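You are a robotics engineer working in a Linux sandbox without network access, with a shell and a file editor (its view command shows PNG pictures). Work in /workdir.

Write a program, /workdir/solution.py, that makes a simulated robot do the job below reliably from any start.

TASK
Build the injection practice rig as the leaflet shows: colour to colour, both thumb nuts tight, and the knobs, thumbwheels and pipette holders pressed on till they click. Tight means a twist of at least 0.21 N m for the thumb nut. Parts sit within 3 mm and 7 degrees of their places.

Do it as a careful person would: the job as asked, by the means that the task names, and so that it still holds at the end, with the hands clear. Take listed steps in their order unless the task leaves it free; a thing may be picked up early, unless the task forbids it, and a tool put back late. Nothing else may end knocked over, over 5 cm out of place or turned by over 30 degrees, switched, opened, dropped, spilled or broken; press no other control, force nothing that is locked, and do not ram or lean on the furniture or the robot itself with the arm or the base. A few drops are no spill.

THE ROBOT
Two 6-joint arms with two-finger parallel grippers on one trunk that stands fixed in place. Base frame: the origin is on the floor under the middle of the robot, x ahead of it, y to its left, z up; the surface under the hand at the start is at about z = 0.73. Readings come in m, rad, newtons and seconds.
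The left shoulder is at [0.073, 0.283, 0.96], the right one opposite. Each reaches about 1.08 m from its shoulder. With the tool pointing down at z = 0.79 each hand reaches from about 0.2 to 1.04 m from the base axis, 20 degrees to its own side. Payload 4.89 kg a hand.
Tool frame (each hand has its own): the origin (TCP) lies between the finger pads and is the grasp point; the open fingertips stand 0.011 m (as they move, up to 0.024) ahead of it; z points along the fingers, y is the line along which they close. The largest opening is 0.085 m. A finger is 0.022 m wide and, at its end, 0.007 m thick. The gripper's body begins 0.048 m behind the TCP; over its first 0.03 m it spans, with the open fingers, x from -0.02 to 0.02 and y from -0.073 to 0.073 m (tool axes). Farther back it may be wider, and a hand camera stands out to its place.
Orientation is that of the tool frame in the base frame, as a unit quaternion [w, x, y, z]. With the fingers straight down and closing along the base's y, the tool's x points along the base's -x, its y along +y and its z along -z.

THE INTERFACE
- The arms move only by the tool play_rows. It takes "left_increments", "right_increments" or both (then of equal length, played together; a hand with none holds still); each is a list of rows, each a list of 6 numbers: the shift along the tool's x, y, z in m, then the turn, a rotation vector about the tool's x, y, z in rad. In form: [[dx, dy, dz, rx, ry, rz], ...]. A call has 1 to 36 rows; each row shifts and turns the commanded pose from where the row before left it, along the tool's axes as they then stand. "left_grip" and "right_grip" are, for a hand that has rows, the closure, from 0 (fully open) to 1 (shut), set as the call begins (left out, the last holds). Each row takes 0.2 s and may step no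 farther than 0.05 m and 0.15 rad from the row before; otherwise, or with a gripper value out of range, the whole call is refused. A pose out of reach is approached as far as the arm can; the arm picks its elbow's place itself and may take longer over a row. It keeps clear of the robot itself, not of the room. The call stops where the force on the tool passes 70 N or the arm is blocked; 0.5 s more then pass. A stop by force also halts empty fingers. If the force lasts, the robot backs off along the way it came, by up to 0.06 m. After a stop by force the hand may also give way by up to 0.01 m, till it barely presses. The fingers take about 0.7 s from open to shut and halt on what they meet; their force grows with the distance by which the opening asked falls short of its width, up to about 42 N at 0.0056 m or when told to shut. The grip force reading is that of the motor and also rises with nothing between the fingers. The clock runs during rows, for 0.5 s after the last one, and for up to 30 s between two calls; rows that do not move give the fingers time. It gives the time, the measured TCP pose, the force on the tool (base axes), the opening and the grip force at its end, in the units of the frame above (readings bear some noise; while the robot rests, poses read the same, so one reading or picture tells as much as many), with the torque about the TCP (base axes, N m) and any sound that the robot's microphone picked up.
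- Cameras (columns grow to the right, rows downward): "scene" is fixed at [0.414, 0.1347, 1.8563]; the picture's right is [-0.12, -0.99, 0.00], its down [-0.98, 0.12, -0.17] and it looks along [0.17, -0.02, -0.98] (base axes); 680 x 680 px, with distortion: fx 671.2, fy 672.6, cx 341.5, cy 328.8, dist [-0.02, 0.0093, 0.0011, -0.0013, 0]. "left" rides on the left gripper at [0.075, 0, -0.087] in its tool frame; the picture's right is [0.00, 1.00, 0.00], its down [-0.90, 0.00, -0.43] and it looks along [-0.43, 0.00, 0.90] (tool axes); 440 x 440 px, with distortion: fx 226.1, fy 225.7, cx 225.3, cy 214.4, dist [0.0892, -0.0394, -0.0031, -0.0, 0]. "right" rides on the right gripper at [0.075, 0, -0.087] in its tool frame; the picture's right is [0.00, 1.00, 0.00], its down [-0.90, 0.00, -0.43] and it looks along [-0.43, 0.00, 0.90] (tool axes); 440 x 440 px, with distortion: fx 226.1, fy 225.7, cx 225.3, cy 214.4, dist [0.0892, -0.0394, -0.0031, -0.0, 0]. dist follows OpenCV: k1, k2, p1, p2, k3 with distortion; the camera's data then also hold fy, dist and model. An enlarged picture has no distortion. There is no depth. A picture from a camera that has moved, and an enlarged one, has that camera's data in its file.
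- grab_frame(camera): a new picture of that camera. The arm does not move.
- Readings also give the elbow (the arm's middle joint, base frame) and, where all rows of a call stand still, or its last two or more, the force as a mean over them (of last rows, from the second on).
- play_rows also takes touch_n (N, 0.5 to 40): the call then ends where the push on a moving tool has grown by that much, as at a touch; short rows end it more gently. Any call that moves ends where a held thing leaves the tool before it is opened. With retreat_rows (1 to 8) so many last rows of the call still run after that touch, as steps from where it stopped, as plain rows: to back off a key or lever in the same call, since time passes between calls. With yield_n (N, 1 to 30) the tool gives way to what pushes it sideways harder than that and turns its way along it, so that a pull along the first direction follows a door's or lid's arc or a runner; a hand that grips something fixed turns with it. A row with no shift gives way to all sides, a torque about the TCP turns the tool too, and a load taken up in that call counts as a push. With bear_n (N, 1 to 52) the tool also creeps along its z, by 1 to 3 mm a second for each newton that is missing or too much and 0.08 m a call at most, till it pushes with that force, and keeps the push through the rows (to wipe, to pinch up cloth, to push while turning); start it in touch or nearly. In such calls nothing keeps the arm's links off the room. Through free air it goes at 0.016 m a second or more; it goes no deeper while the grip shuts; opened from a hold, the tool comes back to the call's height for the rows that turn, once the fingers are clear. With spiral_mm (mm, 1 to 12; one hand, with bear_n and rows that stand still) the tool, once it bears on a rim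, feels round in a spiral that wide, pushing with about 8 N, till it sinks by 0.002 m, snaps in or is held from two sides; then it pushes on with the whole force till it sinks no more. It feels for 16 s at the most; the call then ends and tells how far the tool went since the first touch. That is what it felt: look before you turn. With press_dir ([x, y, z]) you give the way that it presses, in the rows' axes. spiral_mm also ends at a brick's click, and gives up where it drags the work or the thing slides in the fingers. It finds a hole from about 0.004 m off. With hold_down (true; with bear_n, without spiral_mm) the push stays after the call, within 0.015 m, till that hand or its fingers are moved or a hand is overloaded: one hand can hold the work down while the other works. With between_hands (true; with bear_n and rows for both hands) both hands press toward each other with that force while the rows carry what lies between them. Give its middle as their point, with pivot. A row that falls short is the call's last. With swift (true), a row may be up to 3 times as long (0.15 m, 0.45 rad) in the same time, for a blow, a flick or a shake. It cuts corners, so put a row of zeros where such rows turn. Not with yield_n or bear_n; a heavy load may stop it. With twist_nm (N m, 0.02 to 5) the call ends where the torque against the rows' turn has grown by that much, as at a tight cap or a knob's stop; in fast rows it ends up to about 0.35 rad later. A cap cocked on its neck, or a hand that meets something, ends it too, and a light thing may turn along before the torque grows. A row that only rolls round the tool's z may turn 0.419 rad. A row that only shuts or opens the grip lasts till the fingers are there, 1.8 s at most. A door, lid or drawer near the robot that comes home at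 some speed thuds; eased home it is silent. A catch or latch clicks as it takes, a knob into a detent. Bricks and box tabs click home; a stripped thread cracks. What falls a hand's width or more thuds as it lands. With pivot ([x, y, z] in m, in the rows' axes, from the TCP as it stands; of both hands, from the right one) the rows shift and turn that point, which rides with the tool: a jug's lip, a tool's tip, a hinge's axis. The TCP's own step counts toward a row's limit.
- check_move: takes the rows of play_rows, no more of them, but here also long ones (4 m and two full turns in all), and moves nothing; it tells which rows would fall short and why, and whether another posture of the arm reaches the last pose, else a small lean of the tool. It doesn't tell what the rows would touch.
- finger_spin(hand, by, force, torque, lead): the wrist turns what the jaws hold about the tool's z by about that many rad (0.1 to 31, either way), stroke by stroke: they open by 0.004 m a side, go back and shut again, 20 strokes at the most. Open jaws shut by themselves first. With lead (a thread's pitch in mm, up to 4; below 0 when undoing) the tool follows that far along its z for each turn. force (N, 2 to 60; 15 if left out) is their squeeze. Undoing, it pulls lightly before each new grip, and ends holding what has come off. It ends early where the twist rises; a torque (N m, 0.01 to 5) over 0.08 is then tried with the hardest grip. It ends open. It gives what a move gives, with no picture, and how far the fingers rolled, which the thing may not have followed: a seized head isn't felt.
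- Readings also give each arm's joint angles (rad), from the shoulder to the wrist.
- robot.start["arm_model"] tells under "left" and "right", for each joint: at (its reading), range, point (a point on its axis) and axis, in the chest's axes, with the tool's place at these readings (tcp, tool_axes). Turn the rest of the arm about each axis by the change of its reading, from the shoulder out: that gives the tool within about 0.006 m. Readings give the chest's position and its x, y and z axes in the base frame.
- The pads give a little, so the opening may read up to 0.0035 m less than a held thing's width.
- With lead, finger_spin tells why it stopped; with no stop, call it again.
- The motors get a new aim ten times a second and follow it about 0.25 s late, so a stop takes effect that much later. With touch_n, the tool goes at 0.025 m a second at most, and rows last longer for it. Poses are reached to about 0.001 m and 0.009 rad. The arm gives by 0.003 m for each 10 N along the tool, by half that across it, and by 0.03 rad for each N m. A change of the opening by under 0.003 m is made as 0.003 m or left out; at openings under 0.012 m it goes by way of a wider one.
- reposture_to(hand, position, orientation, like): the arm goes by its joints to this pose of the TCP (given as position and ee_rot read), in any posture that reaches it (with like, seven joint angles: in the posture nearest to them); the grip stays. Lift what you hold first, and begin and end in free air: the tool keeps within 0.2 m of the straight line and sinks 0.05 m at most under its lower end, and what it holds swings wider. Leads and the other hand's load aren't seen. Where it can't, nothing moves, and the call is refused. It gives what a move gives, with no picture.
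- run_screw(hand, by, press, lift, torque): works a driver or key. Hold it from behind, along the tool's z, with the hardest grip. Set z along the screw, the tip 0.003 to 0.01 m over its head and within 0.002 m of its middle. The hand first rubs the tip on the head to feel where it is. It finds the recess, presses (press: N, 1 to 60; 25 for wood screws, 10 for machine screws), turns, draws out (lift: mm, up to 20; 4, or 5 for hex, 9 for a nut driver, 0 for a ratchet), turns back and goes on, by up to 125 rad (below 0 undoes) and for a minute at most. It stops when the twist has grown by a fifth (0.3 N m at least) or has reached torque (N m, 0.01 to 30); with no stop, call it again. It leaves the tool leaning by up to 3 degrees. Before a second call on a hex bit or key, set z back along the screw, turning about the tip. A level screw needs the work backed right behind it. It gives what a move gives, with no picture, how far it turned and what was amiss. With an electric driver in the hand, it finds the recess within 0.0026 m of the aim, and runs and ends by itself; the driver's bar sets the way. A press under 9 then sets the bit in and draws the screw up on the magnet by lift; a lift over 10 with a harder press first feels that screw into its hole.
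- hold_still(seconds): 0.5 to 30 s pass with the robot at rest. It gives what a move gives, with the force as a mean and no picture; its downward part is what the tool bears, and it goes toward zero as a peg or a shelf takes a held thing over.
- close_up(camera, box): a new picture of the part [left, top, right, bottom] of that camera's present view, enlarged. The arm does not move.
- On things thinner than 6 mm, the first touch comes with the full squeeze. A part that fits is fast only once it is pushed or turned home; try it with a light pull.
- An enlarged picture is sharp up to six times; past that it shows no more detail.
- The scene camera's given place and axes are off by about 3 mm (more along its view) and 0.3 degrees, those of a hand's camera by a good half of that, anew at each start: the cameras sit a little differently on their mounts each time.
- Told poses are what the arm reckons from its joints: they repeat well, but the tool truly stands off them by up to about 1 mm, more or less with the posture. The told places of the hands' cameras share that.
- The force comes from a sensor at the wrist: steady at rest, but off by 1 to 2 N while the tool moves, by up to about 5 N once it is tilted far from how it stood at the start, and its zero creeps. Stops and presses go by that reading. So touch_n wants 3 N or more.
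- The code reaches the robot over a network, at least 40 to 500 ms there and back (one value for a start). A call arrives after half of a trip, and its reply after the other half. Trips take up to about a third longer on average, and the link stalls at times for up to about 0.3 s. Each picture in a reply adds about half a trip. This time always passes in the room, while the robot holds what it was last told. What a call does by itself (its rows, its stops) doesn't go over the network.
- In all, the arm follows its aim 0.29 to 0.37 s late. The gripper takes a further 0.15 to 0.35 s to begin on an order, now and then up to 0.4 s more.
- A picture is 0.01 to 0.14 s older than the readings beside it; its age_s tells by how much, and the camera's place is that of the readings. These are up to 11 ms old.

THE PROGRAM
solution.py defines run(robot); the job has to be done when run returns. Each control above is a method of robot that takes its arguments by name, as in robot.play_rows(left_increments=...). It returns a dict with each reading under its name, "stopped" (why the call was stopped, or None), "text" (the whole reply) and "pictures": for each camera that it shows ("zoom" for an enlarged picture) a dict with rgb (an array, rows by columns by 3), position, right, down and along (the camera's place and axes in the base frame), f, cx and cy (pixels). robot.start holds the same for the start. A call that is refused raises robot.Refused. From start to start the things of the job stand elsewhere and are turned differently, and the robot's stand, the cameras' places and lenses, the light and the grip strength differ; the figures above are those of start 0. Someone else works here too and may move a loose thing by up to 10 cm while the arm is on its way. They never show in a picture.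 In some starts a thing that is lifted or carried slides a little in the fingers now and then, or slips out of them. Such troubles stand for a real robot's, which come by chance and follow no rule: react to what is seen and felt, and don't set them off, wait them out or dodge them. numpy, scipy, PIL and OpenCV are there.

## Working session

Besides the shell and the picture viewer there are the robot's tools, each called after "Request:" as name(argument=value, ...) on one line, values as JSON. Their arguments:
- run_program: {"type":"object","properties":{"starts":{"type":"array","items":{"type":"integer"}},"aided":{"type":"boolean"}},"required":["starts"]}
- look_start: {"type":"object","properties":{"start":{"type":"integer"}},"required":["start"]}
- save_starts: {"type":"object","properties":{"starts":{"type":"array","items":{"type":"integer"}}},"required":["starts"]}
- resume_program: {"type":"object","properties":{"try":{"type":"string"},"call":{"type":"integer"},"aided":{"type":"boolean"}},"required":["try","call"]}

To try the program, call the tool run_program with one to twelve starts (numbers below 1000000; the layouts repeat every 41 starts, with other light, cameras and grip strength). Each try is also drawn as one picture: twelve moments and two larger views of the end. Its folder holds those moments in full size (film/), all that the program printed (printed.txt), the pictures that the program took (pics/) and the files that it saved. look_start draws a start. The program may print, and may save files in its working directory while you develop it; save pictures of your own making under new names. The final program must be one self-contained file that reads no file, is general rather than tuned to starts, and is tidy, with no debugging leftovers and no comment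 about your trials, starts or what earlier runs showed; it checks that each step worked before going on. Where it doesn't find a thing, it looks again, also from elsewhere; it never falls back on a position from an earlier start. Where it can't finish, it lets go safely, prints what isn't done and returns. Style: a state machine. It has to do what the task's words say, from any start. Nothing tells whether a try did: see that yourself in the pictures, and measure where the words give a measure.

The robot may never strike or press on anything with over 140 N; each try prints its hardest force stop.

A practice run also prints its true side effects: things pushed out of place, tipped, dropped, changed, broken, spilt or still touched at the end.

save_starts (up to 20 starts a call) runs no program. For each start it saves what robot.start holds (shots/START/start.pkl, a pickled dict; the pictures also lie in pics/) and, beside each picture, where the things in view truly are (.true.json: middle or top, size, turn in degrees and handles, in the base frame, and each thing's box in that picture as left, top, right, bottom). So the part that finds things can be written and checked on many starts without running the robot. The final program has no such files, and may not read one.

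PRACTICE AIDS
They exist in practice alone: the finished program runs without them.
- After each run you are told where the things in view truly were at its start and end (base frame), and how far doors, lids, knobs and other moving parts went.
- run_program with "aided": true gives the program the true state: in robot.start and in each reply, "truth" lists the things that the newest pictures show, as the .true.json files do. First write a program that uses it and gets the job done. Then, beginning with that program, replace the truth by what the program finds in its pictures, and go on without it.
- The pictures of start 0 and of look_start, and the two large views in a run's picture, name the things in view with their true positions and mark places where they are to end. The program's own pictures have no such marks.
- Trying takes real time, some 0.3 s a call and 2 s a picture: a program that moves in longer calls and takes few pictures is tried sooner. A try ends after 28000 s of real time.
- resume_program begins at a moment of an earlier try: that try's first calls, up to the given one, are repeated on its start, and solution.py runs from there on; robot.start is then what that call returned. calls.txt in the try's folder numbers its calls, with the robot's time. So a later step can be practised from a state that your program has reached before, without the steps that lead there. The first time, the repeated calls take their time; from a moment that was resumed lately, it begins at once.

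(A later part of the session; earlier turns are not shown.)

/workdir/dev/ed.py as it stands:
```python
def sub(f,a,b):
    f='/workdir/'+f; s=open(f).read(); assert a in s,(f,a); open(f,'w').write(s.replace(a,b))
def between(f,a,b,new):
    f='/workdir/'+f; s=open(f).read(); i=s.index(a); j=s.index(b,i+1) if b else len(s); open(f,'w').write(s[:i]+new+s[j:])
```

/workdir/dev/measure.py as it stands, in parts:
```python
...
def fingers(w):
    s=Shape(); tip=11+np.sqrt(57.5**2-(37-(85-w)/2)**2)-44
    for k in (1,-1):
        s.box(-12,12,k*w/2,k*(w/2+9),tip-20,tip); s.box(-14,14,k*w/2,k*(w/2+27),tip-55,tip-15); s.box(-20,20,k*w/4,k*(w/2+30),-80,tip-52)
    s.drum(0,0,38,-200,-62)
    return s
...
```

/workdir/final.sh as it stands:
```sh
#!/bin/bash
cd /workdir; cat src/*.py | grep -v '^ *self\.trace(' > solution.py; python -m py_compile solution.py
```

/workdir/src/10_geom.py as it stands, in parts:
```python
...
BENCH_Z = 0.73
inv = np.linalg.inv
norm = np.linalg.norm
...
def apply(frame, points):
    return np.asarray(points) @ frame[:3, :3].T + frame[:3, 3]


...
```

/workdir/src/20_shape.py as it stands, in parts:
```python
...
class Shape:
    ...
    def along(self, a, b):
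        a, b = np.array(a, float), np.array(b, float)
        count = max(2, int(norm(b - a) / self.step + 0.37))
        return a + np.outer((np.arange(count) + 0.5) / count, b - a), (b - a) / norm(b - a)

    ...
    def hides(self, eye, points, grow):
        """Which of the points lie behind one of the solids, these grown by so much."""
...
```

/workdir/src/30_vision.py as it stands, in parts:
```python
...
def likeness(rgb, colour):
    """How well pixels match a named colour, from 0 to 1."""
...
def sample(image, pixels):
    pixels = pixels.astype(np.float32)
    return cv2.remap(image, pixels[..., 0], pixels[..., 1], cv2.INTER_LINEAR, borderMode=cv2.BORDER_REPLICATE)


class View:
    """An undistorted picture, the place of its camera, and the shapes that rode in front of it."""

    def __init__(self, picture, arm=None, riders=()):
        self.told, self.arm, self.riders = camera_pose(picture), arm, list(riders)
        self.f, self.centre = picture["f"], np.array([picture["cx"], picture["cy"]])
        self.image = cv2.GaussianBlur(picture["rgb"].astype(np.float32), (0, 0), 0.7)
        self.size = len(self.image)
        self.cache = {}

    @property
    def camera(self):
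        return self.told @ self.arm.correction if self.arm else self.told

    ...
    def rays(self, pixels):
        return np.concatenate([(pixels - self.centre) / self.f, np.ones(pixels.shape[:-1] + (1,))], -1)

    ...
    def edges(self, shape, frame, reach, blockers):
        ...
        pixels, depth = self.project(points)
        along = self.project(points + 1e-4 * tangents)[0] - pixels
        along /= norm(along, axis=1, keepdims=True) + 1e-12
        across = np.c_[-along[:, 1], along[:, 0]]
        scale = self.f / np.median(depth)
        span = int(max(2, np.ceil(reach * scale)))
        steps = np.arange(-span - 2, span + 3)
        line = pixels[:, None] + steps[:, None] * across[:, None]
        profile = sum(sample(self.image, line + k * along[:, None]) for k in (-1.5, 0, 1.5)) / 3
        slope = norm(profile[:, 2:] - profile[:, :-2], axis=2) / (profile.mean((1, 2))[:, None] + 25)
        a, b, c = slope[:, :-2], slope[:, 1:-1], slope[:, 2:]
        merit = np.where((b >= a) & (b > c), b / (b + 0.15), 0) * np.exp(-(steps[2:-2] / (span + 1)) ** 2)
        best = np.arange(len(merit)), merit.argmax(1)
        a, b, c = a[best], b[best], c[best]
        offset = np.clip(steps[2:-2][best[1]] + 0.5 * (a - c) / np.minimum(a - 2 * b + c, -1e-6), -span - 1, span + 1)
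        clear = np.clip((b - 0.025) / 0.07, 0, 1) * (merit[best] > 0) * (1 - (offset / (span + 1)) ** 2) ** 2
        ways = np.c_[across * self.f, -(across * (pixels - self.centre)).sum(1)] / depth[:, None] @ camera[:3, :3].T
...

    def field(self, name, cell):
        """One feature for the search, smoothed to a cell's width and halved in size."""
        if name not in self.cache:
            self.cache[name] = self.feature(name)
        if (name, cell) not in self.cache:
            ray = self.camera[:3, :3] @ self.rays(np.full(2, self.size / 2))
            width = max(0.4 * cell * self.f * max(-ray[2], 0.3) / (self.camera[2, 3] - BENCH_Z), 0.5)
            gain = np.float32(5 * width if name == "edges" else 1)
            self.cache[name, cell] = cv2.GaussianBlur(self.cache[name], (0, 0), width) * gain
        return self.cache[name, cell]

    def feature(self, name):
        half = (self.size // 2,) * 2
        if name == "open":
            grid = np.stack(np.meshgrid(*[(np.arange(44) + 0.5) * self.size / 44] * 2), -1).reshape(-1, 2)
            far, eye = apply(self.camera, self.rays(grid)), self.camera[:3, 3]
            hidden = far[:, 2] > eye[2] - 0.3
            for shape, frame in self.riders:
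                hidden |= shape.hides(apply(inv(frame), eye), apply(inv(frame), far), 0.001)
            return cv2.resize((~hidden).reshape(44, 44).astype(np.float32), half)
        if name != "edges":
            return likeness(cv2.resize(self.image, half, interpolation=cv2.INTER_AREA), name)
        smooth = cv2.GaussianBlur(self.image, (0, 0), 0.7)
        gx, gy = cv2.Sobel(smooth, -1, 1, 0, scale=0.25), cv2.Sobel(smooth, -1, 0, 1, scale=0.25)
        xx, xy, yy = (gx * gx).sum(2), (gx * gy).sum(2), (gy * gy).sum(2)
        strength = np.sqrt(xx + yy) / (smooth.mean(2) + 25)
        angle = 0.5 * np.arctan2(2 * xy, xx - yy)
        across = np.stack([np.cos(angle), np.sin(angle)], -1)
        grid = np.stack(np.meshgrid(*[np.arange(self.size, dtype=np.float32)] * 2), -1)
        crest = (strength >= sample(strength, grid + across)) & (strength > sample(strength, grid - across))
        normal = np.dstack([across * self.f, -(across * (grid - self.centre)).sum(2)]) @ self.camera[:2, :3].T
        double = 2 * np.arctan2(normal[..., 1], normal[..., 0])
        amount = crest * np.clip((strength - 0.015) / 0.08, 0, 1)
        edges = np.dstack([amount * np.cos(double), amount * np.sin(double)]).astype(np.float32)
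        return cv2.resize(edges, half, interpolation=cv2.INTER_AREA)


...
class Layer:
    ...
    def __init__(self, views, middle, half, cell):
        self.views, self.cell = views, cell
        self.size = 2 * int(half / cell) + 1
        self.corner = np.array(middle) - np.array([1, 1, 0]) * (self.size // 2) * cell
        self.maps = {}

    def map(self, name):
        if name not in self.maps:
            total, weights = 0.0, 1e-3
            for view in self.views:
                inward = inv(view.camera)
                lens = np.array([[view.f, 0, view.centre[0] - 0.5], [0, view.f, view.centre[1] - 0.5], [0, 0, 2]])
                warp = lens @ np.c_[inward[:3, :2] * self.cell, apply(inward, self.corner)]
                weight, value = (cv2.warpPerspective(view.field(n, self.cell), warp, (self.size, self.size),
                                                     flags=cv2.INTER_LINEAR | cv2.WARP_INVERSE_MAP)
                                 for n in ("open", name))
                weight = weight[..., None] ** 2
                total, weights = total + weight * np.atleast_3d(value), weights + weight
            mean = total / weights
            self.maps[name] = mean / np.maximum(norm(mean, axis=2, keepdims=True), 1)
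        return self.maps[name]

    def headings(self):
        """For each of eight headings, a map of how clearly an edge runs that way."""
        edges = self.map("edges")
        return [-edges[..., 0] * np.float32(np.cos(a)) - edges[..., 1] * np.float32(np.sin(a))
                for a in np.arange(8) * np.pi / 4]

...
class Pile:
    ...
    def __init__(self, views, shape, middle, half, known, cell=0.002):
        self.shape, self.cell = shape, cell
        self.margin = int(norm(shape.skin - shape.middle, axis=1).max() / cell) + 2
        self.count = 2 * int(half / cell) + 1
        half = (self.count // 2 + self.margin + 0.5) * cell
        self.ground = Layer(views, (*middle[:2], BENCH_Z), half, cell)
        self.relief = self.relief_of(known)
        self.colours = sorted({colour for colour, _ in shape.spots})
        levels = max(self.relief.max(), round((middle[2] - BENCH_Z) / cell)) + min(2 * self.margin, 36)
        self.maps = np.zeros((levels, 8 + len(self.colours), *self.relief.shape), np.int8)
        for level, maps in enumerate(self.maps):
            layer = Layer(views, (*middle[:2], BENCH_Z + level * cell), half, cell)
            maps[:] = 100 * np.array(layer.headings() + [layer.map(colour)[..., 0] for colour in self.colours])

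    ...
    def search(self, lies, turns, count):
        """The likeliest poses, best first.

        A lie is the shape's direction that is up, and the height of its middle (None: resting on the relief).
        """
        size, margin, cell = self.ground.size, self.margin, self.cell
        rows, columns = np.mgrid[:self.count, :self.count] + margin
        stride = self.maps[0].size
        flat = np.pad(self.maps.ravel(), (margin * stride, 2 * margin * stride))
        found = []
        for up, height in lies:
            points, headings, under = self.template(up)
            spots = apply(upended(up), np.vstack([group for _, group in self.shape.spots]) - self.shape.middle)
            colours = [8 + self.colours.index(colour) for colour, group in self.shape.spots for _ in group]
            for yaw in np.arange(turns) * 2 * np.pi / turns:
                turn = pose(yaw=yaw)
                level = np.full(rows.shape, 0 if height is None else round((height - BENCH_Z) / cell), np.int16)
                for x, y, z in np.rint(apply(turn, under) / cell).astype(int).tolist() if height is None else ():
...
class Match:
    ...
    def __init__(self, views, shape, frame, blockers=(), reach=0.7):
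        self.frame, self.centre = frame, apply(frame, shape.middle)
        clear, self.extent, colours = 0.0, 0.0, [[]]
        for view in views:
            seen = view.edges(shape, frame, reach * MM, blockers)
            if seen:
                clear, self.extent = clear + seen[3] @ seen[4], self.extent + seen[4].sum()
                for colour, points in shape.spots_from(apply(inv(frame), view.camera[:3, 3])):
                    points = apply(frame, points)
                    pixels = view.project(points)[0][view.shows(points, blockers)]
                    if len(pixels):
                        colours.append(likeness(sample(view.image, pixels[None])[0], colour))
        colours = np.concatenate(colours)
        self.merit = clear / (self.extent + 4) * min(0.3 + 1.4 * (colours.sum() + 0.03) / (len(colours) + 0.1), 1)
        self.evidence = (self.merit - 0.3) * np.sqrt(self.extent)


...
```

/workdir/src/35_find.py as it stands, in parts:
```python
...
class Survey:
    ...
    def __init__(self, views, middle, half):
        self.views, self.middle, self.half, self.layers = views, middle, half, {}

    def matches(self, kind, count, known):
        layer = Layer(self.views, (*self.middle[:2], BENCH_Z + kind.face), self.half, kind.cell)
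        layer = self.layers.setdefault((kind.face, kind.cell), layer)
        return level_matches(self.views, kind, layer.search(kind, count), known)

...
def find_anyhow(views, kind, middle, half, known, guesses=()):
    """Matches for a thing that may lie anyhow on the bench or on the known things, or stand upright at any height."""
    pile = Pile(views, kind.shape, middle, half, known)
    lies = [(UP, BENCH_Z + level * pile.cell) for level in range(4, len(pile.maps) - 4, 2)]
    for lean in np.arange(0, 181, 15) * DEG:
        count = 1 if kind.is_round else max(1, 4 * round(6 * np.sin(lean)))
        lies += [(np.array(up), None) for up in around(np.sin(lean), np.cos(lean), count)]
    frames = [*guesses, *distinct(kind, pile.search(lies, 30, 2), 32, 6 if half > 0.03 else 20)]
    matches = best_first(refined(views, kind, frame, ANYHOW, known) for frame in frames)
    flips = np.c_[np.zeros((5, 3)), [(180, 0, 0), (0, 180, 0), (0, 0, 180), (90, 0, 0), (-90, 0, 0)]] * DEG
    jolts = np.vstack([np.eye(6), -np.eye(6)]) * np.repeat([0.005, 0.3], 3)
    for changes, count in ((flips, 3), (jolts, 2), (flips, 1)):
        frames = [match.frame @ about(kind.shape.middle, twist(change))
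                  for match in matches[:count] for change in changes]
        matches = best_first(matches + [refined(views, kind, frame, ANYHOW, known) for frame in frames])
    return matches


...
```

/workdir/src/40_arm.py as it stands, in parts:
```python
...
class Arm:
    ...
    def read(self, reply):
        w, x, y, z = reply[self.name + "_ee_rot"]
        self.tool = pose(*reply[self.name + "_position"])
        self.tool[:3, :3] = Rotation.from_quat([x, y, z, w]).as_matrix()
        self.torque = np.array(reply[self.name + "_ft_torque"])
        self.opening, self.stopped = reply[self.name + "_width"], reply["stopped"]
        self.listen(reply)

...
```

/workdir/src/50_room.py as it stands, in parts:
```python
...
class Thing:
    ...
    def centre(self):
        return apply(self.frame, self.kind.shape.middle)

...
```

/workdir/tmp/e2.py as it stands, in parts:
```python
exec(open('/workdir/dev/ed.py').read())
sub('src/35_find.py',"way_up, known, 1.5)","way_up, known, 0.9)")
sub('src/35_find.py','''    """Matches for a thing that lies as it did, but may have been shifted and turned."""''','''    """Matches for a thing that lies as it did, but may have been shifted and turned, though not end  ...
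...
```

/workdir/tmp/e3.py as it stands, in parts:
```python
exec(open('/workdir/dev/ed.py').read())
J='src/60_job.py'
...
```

```bash
cd /workdir && python - <<'E'
exec(open('dev/ed.py').read())
v='src/30_vision.py'
sub(v,'''        self.image = cv2.GaussianBlur(picture["rgb"].astype(np.float32), (0, 0), 0.7)
        self.size = len(self.image)
        self.cache = {}

''','''        self.packed = cv2.GaussianBlur(picture["rgb"].astype(np.uint16) * 256, (0, 0), 0.7)
        self.size = len(self.packed)

    @property
    def image(self):
        return self.packed / np.float32(256)

    def colours_at(self, pixels):
        return sample(self.packed, pixels) / np.float32(256)

''')
sub(v,'sum(sample(self.image, line + k * along[:, None])','sum(self.colours_at(line + k * along[:, None])')
sub(v,'likeness(sample(view.image, pixels[None])[0], colour)','likeness(view.colours_at(pixels[None])[0], colour)')
between(v,'    def field(self, name, cell):','        smooth = cv2.GaussianBlur(self.image','''    @functools.lru_cache(maxsize=12)
    def field(self, name, cell):
        """One feature for the search ("open", "edges" or a colour), halved in size and smoothed to a cell's width."""
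        ray = self.camera[:3, :3] @ self.rays(np.full(2, self.size / 2))
        width = max(0.4 * cell * self.f * max(-ray[2], 0.3) / (self.camera[2, 3] - BENCH_Z), 0.5)
        if name == "edges":
            feature = self.crests * np.float32(5 * width)
        else:
            feature = self.openness if name == "open" else likeness(halved(self.image), name)
        return cv2.GaussianBlur(feature, (0, 0), width)

    @functools.cached_property
    def openness(self):
        """Where the picture looks down on the bench, past the fingers."""
        grid = np.stack(np.meshgrid(*[(np.arange(44) + 0.5) * self.size / 44] * 2), -1).reshape(-1, 2)
        far, eye = apply(self.camera, self.rays(grid)), self.camera[:3, 3]
        hidden = far[:, 2] > eye[2] - 0.3
        for shape, frame in self.riders:
            hidden |= shape.hides(apply(inv(frame), eye), apply(inv(frame), far), 0.001)
        return cv2.resize((~hidden).reshape(44, 44).astype(np.float32), (self.size // 2,) * 2)

    @functools.cached_property
    def crests(self):
        """The picture's edges as arrows: their length tells the clearness, their angle twice the level heading."""
''')
sub(v,'''        edges = np.dstack([amount * np.cos(double), amount * np.sin(double)]).astype(np.float32)
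        return cv2.resize(edges, half, interpolation=cv2.INTER_AREA)
''','''        return halved(np.dstack([amount * np.cos(double), amount * np.sin(double)]).astype(np.float32))
''')
sub(v,'''class View:''','''def halved(image):
    return cv2.resize(image, (len(image) // 2,) * 2, interpolation=cv2.INTER_AREA)


class View:''')
between(v,'        self.maps = {}\n','    def headings(self):','''
    def map(self, name):
        total, weights = 0.0, 1e-3
        for view in self.views:
            inward = inv(view.camera)
            lens = np.array([[view.f, 0, view.centre[0] - 0.5], [0, view.f, view.centre[1] - 0.5], [0, 0, 2]])
            warp = lens @ np.c_[inward[:3, :2] * self.cell, apply(inward, self.corner)]
            weight, value = (cv2.warpPerspective(view.field(n, self.cell), warp, (self.size, self.size),
                                                 flags=cv2.INTER_LINEAR | cv2.WARP_INVERSE_MAP) for n in ("open", name))
            weight = weight[..., None] ** 2
            total, weights = total + weight * np.atleast_3d(value), weights + weight
        mean = total / weights
        return mean / np.maximum(norm(mean, axis=2, keepdims=True), 1)

''')
sub(v,'''        self.maps = np.zeros((levels, 8 + len(self.colours), *self.relief.shape), np.int8)
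        for level, maps in enumerate(self.maps):
''','''        self.maps = np.zeros((levels + 3 * self.margin, 8 + len(self.colours), *self.relief.shape), np.int8)
        for level, maps in enumerate(self.maps[self.margin:][:levels]):
''')
sub(v,'''        stride = self.maps[0].size
        flat = np.pad(self.maps.ravel(), (margin * stride, 2 * margin * stride))
''','''        flat, stride = self.maps.ravel(), self.maps[0].size
''')
v='src/35_find.py'
sub(v,'self.views, self.middle, self.half, self.layers = views, middle, half, {}','self.views, self.middle, self.half = views, middle, half')
sub(v,'        layer = self.layers.setdefault((kind.face, kind.cell), layer)\n','')
E
python tmp/mem.py 036_start56; cat /sys/kernel/mm/transparent_hugepage/enabled
```

```text
import         now 83 anon 40 peak 83 MB cpu 0.5
views          now 117 anon 70 peak 117 MB cpu 0.8
(440, 440, 3) float32
base           now 144 anon 94 peak 162 MB cpu 2.6
rack           now 152 anon 102 peak 169 MB cpu 4.5
stage insert 0.81 0.52 0.45 now 152 anon 102 peak 171 MB cpu 7.4
dish 0.90 0.90 0.69 now 152 anon 102 peak 171 MB cpu 9.6
riser 0.84 0.79 0.77 now 160 anon 110 peak 171 MB cpu 12.2
teal coarse dr 0.88 0.45 0.44 now 160 anon 110 peak 171 MB cpu 15.2
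red coarse dri 0.95 0.53 0.45 now 160 anon 110 peak 171 MB cpu 18.0
fine drive 0.80 0.79 0.76 now 160 anon 110 peak 171 MB cpu 20.1
gold arm 0.94 0.90 0.63 now 160 anon 110 peak 171 MB cpu 22.0
thumb nut 0.75 0.69 0.59 now 152 anon 102 peak 171 MB cpu 23.7
knob 0.92 0.89 0.53 now 152 anon 102 peak 171 MB cpu 25.0
teal barrel 0.73 0.24 0.13 now 152 anon 102 peak 171 MB cpu 26.5
red barrel 0.77 0.30 0.22 now 152 anon 102 peak 171 MB cpu 28.0
thumbwheel 0.91 0.88 0.61 now 152 anon 102 peak 171 MB cpu 29.7
any red pipett now 156 anon 106 peak 191 MB cpu 49.3
any red coarse now 156 anon 106 peak 191 MB cpu 68.4
any thumb nut  now 156 anon 106 peak 191 MB cpu 73.0
always [madvise] never
```

```bash
cd /workdir && python - <<'E'
exec(open('dev/ed.py').read())
v='src/30_vision.py'
sub(v,'        levels = max(self.relief.max()','        self.levels = max(self.relief.max()')
sub(v,'np.zeros((levels + 3','np.zeros((self.levels + 3')
sub(v,'[self.margin:][:levels]','[self.margin:][:self.levels]')
sub('src/35_find.py','len(pile.maps) - 4','pile.levels - 4')
E
grep -n 'maps\b' src/*.py | cut -c1-110; grep -n '\.image\|\.cache\b' src/*.py | cut -c1-100; python dev/t_exam.py '036_start5[67]' '' ; grep -h examine runs/036_start5[67]/trace.txt | cut -c1-50; ./final.sh; awk 'length>120' solution.py; cp solution.py tmp/final_v2.py
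```

```text
src/30_vision.py:225:        self.maps = np.zeros((self.levels + 3 * self.margin, 8 + len(self.colours), *self
src/30_vision.py:226:        for level, maps in enumerate(self.maps[self.margin:][:self.levels]):
src/30_vision.py:228:            maps[:] = 100 * np.array(layer.headings() + [layer.map(colour)[..., 0] for co
src/30_vision.py:263:        flat, stride = self.maps.ravel(), self.maps[0].size
src/30_vision.py:118:            feature = self.openness if name == "open" else likeness(halved(self
src/30_vision.py:134:        smooth = cv2.GaussianBlur(self.image, (0, 0), 0.7)
start56 67 stage insert 0.81 ev 12.0 alt 9.3 up 1.00 same 1.00
start56 142 teal coarse drive 0.89 ev 14.5 alt 10.9 up 1.00 same 1.00
start56 261 thumb nut 0.85 ev 7.7 alt 3.4 up 1.00 same 1.00
start56 486 thumbwheel 0.92 ev 11.0 alt 2.5 up 1.00 same 1.00
start57 61 stage insert 0.76 ev 10.9 alt 8.6 up 1.00 same 1.00
start57 234 thumb nut 0.72 ev 6.5 alt 4.3 up -1.00 same 1.00
    7 examine merit 0.81/557 ev 12.0 alt 9.3 at [6
   42 examine merit 0.89/599 ev 14.5 alt 10.9 at [
   98 examine merit 0.85/198 ev 7.7 alt 3.5 at [64
  194 examine merit 0.92/315 ev 11.0 alt 2.6 at [7
    5 examine merit 0.76/559 ev 10.9 alt 8.6 at [8
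   86 examine merit 0.72/243 ev 6.5 alt 4.3 at [49
   91 examine merit 0.78/199 ev 6.8 alt 3.3 at [51
   96 examine merit 0.82/203 ev 7.4 alt 2.9 at [51
```

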